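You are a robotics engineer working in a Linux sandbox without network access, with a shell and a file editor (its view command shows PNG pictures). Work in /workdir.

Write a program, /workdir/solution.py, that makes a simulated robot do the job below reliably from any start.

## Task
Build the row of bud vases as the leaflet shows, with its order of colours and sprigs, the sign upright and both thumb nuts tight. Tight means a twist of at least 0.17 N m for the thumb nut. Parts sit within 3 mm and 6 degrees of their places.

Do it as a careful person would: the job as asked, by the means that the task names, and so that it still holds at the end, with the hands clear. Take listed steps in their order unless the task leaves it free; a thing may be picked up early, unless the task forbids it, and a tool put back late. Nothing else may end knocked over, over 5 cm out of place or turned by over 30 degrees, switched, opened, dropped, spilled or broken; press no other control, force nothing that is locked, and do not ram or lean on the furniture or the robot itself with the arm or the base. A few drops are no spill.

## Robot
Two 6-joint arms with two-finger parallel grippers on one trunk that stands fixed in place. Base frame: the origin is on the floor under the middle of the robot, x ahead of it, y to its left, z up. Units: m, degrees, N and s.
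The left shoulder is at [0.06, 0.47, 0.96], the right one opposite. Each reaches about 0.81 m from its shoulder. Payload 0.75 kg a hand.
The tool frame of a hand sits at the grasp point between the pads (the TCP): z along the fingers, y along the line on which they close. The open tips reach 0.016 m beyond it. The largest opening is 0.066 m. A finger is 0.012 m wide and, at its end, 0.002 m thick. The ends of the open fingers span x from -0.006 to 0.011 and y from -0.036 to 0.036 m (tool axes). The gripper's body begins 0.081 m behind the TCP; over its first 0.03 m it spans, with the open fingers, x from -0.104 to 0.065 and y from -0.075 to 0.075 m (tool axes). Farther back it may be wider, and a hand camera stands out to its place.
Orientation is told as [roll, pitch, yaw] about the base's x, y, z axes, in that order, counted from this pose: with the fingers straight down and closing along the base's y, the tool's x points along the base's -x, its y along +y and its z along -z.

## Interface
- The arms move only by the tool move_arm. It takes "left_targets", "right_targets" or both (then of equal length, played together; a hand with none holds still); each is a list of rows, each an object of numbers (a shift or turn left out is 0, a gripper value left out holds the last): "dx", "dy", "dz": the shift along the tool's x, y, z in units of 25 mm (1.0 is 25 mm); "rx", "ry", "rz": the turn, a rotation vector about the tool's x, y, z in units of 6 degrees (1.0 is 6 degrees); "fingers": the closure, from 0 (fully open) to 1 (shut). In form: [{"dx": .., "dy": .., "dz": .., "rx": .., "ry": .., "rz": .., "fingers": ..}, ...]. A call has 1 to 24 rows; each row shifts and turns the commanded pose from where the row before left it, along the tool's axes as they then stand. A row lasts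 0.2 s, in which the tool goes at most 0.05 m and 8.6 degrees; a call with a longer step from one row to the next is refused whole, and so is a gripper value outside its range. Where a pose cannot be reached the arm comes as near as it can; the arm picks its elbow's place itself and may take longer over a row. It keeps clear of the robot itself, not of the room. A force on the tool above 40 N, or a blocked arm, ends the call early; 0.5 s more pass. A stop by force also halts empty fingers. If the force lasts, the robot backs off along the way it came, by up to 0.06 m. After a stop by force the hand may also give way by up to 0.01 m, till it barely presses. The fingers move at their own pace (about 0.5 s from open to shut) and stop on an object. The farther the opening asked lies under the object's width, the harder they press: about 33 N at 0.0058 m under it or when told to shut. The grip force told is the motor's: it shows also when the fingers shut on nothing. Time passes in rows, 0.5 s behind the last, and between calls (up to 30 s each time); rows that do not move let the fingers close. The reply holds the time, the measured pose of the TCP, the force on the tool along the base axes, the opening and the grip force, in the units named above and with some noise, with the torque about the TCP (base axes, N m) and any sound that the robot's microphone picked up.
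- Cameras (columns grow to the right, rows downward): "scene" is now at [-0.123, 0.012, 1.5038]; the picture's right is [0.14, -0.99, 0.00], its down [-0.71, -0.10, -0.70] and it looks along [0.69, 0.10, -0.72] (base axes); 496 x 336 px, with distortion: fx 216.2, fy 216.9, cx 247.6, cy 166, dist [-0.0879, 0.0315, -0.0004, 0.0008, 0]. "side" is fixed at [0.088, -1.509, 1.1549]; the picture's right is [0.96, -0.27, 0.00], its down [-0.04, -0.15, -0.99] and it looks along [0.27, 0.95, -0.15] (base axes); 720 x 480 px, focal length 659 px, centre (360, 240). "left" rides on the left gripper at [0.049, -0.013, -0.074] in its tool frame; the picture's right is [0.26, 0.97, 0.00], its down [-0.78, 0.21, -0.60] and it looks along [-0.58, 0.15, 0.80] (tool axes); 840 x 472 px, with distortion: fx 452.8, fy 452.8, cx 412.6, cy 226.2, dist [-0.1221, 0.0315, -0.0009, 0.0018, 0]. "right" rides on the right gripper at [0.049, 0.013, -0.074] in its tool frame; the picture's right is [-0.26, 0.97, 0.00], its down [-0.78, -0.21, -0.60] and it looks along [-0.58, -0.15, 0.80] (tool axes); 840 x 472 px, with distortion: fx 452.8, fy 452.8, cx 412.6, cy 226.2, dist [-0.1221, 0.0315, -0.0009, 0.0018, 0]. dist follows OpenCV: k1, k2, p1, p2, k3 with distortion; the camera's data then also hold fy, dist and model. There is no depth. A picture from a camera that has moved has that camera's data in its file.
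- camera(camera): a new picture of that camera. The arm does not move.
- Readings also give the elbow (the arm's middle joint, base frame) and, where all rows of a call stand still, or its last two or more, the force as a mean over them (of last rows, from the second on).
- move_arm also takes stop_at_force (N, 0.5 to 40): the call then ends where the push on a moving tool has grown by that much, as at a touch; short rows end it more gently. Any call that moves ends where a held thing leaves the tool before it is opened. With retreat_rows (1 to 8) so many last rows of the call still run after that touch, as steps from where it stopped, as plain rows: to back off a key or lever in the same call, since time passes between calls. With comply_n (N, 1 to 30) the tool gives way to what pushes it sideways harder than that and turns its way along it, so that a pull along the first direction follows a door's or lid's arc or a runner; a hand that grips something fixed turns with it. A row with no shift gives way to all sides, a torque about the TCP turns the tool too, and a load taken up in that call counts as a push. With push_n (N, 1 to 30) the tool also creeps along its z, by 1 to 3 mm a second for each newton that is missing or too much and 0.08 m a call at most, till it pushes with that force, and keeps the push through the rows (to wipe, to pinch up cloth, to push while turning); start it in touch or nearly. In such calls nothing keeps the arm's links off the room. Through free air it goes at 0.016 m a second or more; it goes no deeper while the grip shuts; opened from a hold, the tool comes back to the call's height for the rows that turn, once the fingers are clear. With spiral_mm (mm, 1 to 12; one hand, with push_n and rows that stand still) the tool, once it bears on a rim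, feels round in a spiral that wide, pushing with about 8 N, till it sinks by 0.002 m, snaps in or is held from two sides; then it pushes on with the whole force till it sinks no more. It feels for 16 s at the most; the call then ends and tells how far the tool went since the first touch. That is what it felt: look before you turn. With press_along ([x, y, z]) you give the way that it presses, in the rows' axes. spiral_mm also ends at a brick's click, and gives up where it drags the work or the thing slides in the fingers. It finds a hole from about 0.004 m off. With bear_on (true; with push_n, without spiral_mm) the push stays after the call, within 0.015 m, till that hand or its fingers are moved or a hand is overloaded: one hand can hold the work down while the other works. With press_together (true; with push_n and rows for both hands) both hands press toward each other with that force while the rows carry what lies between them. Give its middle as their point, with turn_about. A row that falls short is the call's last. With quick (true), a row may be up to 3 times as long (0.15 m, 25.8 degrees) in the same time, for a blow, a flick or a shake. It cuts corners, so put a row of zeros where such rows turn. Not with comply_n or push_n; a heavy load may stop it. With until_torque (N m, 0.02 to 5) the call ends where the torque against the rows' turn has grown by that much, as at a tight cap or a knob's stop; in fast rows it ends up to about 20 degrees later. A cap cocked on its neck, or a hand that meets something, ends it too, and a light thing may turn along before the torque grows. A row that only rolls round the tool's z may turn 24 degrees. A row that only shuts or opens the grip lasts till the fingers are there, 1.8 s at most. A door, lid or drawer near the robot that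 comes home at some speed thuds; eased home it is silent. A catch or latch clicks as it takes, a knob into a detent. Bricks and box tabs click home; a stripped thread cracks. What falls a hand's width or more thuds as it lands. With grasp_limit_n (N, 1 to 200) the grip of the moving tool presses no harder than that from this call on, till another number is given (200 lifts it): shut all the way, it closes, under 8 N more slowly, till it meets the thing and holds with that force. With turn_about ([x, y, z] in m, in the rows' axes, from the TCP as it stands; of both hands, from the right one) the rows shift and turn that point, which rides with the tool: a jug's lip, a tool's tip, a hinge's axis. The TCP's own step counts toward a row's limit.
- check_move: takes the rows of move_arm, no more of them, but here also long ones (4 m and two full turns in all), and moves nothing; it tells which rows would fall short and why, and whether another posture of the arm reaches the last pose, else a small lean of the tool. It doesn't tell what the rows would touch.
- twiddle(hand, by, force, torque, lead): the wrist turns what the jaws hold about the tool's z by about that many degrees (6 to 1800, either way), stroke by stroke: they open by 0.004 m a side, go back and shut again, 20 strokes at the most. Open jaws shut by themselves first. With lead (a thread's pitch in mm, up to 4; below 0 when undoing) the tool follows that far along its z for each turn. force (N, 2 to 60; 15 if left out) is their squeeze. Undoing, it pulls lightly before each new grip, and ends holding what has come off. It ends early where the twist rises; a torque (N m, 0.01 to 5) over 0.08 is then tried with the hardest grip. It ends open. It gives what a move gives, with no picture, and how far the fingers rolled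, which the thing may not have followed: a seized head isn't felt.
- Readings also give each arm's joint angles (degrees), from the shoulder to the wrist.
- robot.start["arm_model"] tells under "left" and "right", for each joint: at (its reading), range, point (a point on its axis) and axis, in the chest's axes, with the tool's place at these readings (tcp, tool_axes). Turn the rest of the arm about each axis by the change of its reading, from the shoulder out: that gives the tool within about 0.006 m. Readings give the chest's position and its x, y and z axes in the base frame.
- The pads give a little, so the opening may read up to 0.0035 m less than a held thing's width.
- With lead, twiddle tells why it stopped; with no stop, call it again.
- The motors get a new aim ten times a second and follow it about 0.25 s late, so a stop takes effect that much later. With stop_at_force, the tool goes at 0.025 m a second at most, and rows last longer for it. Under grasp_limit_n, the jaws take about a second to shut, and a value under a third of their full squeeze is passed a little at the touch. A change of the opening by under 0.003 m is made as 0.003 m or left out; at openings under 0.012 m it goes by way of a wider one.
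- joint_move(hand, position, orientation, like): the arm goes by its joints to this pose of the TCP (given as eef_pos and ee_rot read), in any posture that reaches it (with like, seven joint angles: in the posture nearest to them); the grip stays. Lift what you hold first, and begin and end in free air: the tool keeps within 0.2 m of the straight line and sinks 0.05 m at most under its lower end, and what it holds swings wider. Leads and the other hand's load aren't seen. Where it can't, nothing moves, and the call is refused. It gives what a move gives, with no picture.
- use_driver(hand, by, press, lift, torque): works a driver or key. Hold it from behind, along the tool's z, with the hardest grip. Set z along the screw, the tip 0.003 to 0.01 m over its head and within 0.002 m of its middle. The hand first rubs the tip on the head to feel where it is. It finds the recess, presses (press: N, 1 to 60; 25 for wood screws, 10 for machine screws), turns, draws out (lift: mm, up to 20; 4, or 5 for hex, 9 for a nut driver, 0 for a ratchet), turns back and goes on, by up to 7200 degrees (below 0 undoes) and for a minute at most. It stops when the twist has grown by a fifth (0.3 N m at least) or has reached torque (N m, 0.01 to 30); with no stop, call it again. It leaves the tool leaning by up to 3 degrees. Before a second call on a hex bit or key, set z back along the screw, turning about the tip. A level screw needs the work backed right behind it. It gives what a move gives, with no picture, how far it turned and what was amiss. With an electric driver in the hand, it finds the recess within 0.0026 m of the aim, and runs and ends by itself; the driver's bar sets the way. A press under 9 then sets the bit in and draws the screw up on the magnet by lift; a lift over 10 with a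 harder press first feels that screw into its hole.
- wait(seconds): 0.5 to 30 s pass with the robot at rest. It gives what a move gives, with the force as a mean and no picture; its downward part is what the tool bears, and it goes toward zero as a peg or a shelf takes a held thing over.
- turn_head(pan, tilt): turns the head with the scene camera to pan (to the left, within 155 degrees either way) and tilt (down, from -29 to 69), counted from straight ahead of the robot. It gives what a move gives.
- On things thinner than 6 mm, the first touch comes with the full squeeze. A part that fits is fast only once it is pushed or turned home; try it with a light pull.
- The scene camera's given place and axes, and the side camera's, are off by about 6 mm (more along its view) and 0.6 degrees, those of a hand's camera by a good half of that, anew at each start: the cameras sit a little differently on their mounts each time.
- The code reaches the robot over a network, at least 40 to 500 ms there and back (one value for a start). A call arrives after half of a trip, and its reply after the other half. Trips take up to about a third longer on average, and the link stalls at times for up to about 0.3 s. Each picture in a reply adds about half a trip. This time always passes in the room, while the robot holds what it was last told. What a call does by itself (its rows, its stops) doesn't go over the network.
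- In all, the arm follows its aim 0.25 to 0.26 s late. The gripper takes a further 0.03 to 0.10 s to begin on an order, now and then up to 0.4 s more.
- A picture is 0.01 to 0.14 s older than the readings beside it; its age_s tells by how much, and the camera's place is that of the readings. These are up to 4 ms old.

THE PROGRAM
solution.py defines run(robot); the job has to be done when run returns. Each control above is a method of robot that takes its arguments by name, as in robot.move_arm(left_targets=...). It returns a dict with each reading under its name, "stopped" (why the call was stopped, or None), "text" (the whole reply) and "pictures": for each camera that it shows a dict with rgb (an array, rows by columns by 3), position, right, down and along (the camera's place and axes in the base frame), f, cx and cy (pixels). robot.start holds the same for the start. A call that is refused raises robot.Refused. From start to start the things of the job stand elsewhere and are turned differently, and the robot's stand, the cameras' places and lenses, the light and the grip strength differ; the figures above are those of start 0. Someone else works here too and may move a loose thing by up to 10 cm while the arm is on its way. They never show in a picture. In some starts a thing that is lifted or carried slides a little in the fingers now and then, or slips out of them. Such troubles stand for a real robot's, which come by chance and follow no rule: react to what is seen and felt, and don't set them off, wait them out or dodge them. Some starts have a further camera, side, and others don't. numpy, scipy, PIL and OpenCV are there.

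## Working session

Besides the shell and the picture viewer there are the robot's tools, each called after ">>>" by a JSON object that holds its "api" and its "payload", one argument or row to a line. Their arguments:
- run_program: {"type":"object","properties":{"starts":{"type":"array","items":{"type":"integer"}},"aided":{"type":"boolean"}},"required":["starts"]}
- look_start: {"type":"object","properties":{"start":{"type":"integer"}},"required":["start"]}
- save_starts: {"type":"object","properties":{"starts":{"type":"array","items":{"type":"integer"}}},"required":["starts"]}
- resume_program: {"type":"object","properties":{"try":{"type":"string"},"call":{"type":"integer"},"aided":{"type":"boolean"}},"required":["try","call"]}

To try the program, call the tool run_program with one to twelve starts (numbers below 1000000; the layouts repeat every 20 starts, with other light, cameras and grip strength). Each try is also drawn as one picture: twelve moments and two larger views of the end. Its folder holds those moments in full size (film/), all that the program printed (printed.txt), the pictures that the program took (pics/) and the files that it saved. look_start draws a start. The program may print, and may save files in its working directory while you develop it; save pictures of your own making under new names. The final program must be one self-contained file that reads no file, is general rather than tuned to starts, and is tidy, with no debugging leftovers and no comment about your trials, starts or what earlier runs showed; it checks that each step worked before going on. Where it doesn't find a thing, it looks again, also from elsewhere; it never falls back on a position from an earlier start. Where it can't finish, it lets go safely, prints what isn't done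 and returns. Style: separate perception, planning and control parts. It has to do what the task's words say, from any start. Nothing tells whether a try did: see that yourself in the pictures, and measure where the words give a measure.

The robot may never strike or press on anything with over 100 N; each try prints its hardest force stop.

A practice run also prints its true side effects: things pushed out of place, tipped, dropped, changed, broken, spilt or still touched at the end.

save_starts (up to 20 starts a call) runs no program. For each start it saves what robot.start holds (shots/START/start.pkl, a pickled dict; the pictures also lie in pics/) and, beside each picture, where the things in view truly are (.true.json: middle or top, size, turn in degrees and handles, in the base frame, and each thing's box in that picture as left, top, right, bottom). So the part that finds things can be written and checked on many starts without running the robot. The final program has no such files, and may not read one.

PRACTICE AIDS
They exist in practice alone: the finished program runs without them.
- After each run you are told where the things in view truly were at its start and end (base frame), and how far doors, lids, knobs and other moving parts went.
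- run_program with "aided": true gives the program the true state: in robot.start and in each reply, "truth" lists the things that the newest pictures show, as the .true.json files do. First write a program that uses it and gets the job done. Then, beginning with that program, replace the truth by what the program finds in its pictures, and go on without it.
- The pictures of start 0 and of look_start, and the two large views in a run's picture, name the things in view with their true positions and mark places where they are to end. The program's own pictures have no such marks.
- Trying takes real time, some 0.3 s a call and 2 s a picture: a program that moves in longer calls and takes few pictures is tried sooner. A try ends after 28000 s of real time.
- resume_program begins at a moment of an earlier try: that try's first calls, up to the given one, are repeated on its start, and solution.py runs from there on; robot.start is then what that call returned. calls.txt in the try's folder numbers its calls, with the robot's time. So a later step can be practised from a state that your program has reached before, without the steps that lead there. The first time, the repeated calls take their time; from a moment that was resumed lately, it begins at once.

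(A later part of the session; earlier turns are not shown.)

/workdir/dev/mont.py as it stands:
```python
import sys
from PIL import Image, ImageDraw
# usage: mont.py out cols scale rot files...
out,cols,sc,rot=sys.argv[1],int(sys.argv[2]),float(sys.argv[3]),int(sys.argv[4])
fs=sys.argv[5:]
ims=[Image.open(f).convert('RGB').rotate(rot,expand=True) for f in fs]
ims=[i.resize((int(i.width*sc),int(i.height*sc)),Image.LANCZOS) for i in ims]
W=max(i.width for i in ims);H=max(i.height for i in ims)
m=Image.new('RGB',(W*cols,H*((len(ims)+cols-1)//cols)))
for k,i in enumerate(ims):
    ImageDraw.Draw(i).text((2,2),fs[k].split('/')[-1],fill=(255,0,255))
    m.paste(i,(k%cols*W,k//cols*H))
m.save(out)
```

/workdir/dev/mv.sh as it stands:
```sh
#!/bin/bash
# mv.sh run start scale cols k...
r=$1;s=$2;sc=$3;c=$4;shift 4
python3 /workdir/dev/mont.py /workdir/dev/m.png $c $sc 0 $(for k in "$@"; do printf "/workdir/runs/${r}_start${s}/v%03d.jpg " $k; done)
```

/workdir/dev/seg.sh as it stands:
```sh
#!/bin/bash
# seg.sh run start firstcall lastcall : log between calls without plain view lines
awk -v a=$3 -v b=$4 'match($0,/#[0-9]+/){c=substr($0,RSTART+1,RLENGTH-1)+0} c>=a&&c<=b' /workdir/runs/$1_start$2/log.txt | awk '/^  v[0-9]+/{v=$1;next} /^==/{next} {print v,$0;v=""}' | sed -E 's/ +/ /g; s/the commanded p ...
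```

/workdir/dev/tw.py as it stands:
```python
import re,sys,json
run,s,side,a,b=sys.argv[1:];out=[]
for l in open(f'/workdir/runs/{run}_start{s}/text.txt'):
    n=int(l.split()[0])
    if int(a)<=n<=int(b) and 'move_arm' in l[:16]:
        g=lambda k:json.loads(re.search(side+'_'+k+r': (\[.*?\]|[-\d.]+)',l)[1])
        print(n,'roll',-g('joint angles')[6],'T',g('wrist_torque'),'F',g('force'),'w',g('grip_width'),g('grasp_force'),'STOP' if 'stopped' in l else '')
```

```bash
cd /workdir && dev/seg.sh 031 136 1005 1036 | tail -8; python3 dev/tw.py 031 136 right 1034 1046; python3 dev/tw.py 031 135 right 846 849; python3 dev/mont.py dev/m.png 3 0.62 0 runs/031_start136/v255.jpg runs/031_start136/v256.jpg runs/031_start136/v257.jpg runs/031_start135/v213.jpg runs/031_start135/v214.jpg runs/031_start135/v215.jpg
```

```text
v248 examined money plant sprig (668.2 -1.7 762.0)(119.0 23.6 -111.4) [(96, 0.74, 0.48), (105, 0.73, 0.49), (96, 0.77, 0.49)]
 SETBACK place the money plant sprig there is no way to grip the money plant sprig 1007
v254 examined money plant sprig (668.2 -1.8 762.0)(118.9 23.6 -111.5) [(96, 0.75, 0.46), (106, 0.72, 0.48), (95, 0.79, 0.48)]
 SETBACK place the money plant sprig there is no way to grip the money plant sprig 1026
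 FAILED place the money plant sprig
 money plant sprig right tilt 45 (0.0 0.0 108.0) (640.7 -233.7 748.2) 
v255 TRACK base (-80.3 1.1 0.1)(0.0 0.0 0.0) 0.37865067682401393
1034 roll 77.8 T [0.0, 0.15, 0.0] F [12.8, 2.2, -0.6] w 0.0156 0.1 
1035 roll 77.0 T [0.04, -0.15, -0.06] F [-16.8, -3.4, 0.8] w 0.0156 0.1 
1036 roll 76.6 T [0.05, 0.03, 0.16] F [-16.2, -4.4, 0.7] w 0.0156 0.1 
1038 roll 76.8 T [0.07, 0.17, 0.01] F [20.8, 3.0, -3.5] w 0.0156 0.1 
1039 roll 77.0 T [-0.11, -0.14, 0.0] F [-13.8, -3.0, 0.2] w 0.0156 0.0 
1040 roll 76.9 T [-0.1, 0.15, 0.05] F [3.3, -0.2, 2.5] w 0.0156 0.1 
1041 roll 76.6 T [0.14, 0.0, -0.08] F [-15.0, -2.9, 2.1] w 0.0156 0.0 
1042 roll 76.7 T [0.1, 0.09, 0.11] F [19.6, 3.0, -3.3] w 0.0156 0.1 
1043 roll 76.7 T [0.09, 0.03, 0.12] F [19.5, 2.0, -2.9] w 0.0156 0.1 
1044 roll 77.6 T [0.1, -0.04, -0.1] F [7.5, 0.6, -1.1] w 0.0065 0.1 STOP
1045 roll 77.6 T [0.09, -0.1, 0.06] F [3.3, -0.4, -1.6] w 0.0122 0.0 
1046 roll 78.2 T [0.05, -0.1, -0.1] F [17.1, 4.1, -3.3] w 0.0122 0.2 
847 roll -88.9 T [-0.11, -0.12, 0.1] F [14.0, 10.0, -1.7] w 0.0418 0.0 
848 roll -125.3 T [-0.68, 0.26, -0.54] F [6.6, 6.7, 1.0] w 0.0418 0.0 STOP
849 roll -120.1 T [-0.06, 0.17, 0.03] F [13.6, 7.9, -3.1] w 0.0418 0.1 
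```

View /workdir/dev/m.png

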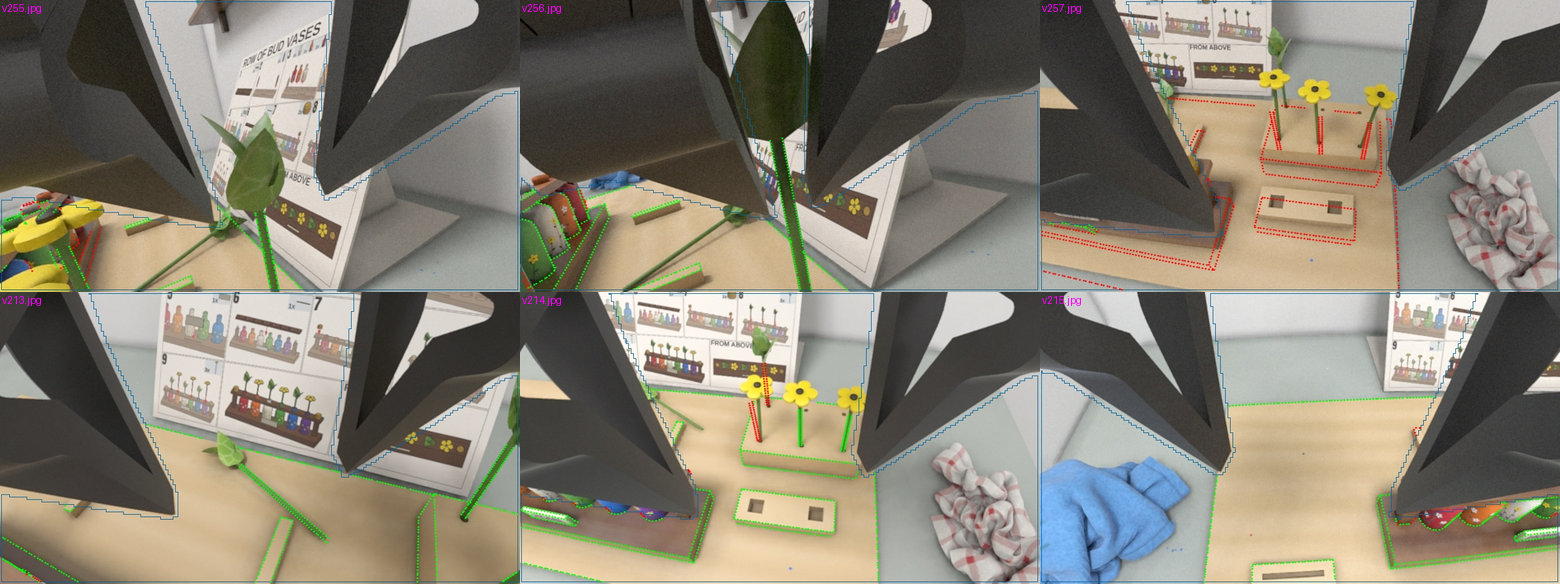

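```bash
cd /workdir; grep -h "sprig [a-z]* tilt" runs/0{19,22,24,25,30,31}_start*/log.txt | grep -v via | awk '{ if ($1=="money") print "plant",$6,$9; else print "flower",$5,$8}' | sed -E 's/ 7[0-9][0-9]\.[0-9]\)/ old/' | sort | uniq -c; grep -nE "LOST|SETB|tilt|opening" runs/022_start9/log.txt | tail -22 | cut -c1-140; grep -B3 -A1 "TRACK tray" runs/024_start*/log.txt | cut -c1-140 | head -20
```

```text
     23 flower 45 108.0)
     15 flower 45 old
      9 flower 52 108.0)
      2 flower 52 old
      6 flower 60 108.0)
      4 flower 60 old
      7 flower 68 108.0)
      2 flower 68 old
      2 flower 76 108.0)
      2 flower 76 old
     15 plant 45 108.0)
     22 plant 45 114.0)
     19 plant 45 old
      3 plant 60 108.0)
      1 plant 60 old
     12 plant 68 108.0)
      8 plant 68 old
15:post right tilt 15 (494.5 -241.4 749.9)
30:post left tilt 15 (332.8 2.5 743.3)
49:post right tilt 15 (495.4 -321.6 750.2)
70:red vase left tilt 25 (583.0 279.3 750.2)
87:orange vase left tilt 15 (498.4 278.5 749.7)
105:white vase left tilt 25 (583.2 344.0 750.1)
122:green vase left tilt 25 (497.8 408.4 749.9)
139:blue vase left tilt 35 (582.9 408.9 750.0)
156:purple vase left tilt 45 (497.9 343.9 749.9)
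164:SETBACK set the purple vase the left arm was stopped: stopped in row 5 (left hand): the held thing left the tool; the commanded pose is 
170:purple vase left tilt 45 (498.4 342.9 749.7)
189:sign left tilt 0 (415.8 344.7 749.7)
192:   opening 0.0
193:SETBACK set the sign the fingers did not close on the sign 303
203:SETBACK set the sign there is no way to grip the sign 319
209:SETBACK set the sign there is no way to grip the sign 326
215:SETBACK set the sign there is no way to grip the sign 333
221:SETBACK set the sign there is no way to grip the sign 340
runs/024_start10/log.txt-  v102 #347 l 
runs/024_start10/log.txt-   hold 0.0232 (0.3 0.1 0.4)(0.0 -0.1 -0.0) nut:89,73,70 post:0,0,50
runs/024_start10/log.txt-  v103 #349 l nut:94,19,41
runs/024_start10/log.txt:TRACK tray (539.9 19.2 745.7)(0.0 0.0 -0.2) 0.46404069574647505
runs/024_start10/log.txt-TRACK base (-78.7 0.3 0.0)(0.0 0.0 -0.1) 0.4114871365357412
```

```bash
cd /workdir && ls runs/022_start9 | grep -vE "^[vw][0-9]|^ck_"; grep -HE "LOST|MOVED" runs/0{22,24,25,30}_start*/log.txt | cut -c6-150 | head -20; dev/mv.sh 022 9 0.5 4 $(awk 'NR>=189&&NR<=204' runs/022_start9/log.txt | grep -oE "^  v[0-9]+" | tr -d ' v' | head -8)
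```

```text
calls.txt
film
film.png
log.txt
moves.pkl
pics
printed.txt
solution.py
text.txt
024_start10/log.txt:   MOVED (-5.0 1.0 0.5)(-0.2 -3.5 -0.6)
024_start13/log.txt:LOST [('nut', Evidence(samples=155, edges=0.1877654862708857, colour=0.15062239224561025))]
024_start14/log.txt:   MOVED (4.6 2.0 0.8)(-2.3 6.1 -1.1)
024_start14/log.txt:LOST [('money plant sprig', Evidence(samples=28, edges=0.17543929677550724, colour=0.10859209528613767))]
024_start14/log.txt:   MOVED (3.1 0.5 -4.2)(-1.1 -0.1 -0.8)
024_start14/log.txt:   MOVED (3.0 0.5 -4.2)(-1.7 -0.0 -1.1)
024_start14/log.txt:LOST [('flower sprig', Evidence(samples=0, edges=0.0, colour=0.5))]
024_start17/log.txt:LOST [('money plant sprig', Evidence(samples=34, edges=0.18580747387957705, colour=0.05354462437851771))]
```

View /workdir/dev/m.png

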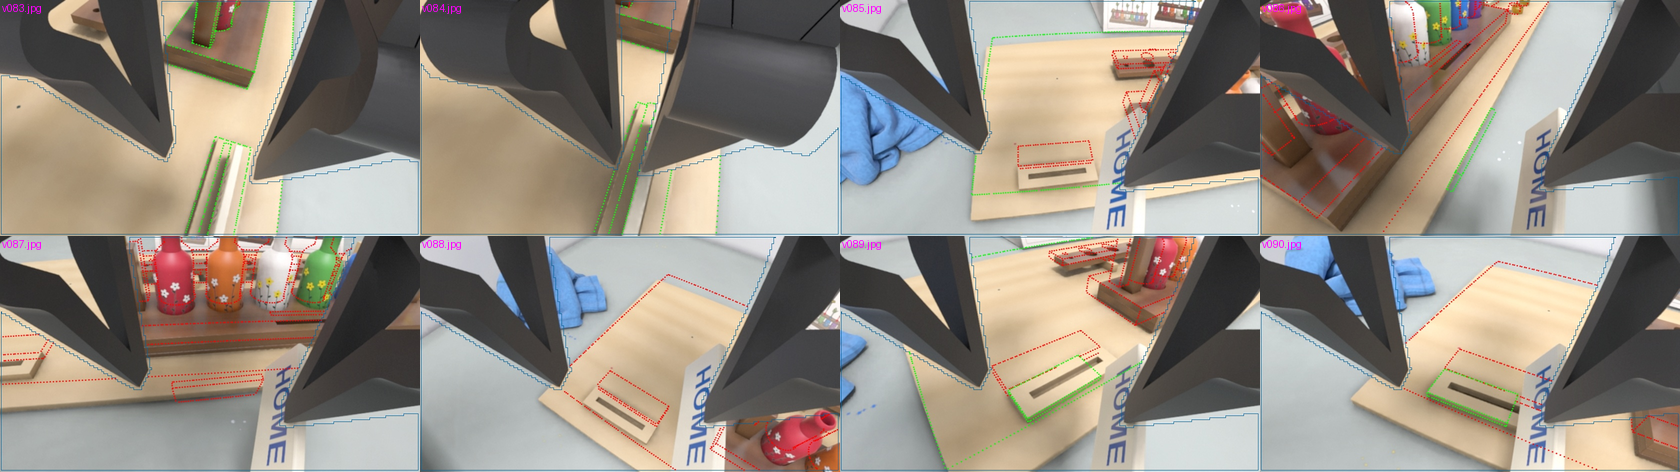

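```bash
cd /workdir; ls; ls dev src; wc -l src/*
```

```text
dev
pics
runs
shots
solution.py
src
start0
dev:
C.pkl
DD.pkl
G.json
H.py
R.py
S.py
__pycache__
a1.py
a10.py
a11.py
a12.py
a13.py
a14.py
a15.py
a16.py
a2.py
a3.py
a4.py
a5.py
a6.py
a7.py
a8.py
a9.py
ba.py
br.sh
build.py
col1.pkl
col5.pkl
col8.pkl
dr.py
droprun.py
e1.py
e2.py
e3.py
e4.py
e5.py
e6.py
e7.py
fr.py
full.py
g1.py
g2.py
g3.py
geo.py
hs.py
lg.sh
lib0.py
lib1.py
m.png
m1.py
m2.png
m2.py
m3.py
m4.py
m5.py
m6.py
m7.py
m8.py
mo.py
mont.py
mv.sh
o1.txt
o2.txt
off.py
old_k_job.py
plot.py
seg.sh
sg.sh
snap
sub.py
summ.py
t1.py
t10.py
t11.py
t12.py
t2.py
t3.py
t4.py
t5.py
t6.py
t7.py
t8.py
t9.py
tw.py
tx.py
u1.py
u2.py
u3.py
u4.py
u5.py
u6.py
u7.py
u8.py
u9.py
v1.py
v2.py
v3.py
v4.py
v5.py
v6.py
v7.py
v8.py
v9.py
z.py
zoom.py

src:
a_math.py
b_shape.py
c_kinematics.py
d_kit.py
e_world.py
f_picture.py
g_view.py
h_eyes.py
i_plan.py
j_control.py
k_scout.py
l_handler.py
m_nuts.py
n_job.py
   112 src/a_math.py
   151 src/b_shape.py
    97 src/c_kinematics.py
   126 src/d_kit.py
   220 src/e_world.py
   106 src/f_picture.py
   290 src/g_view.py
    66 src/h_eyes.py
   337 src/i_plan.py
   200 src/j_control.py
   126 src/k_scout.py
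   261 src/l_handler.py
   108 src/m_nuts.py
    84 src/n_job.py
  2284 total
```

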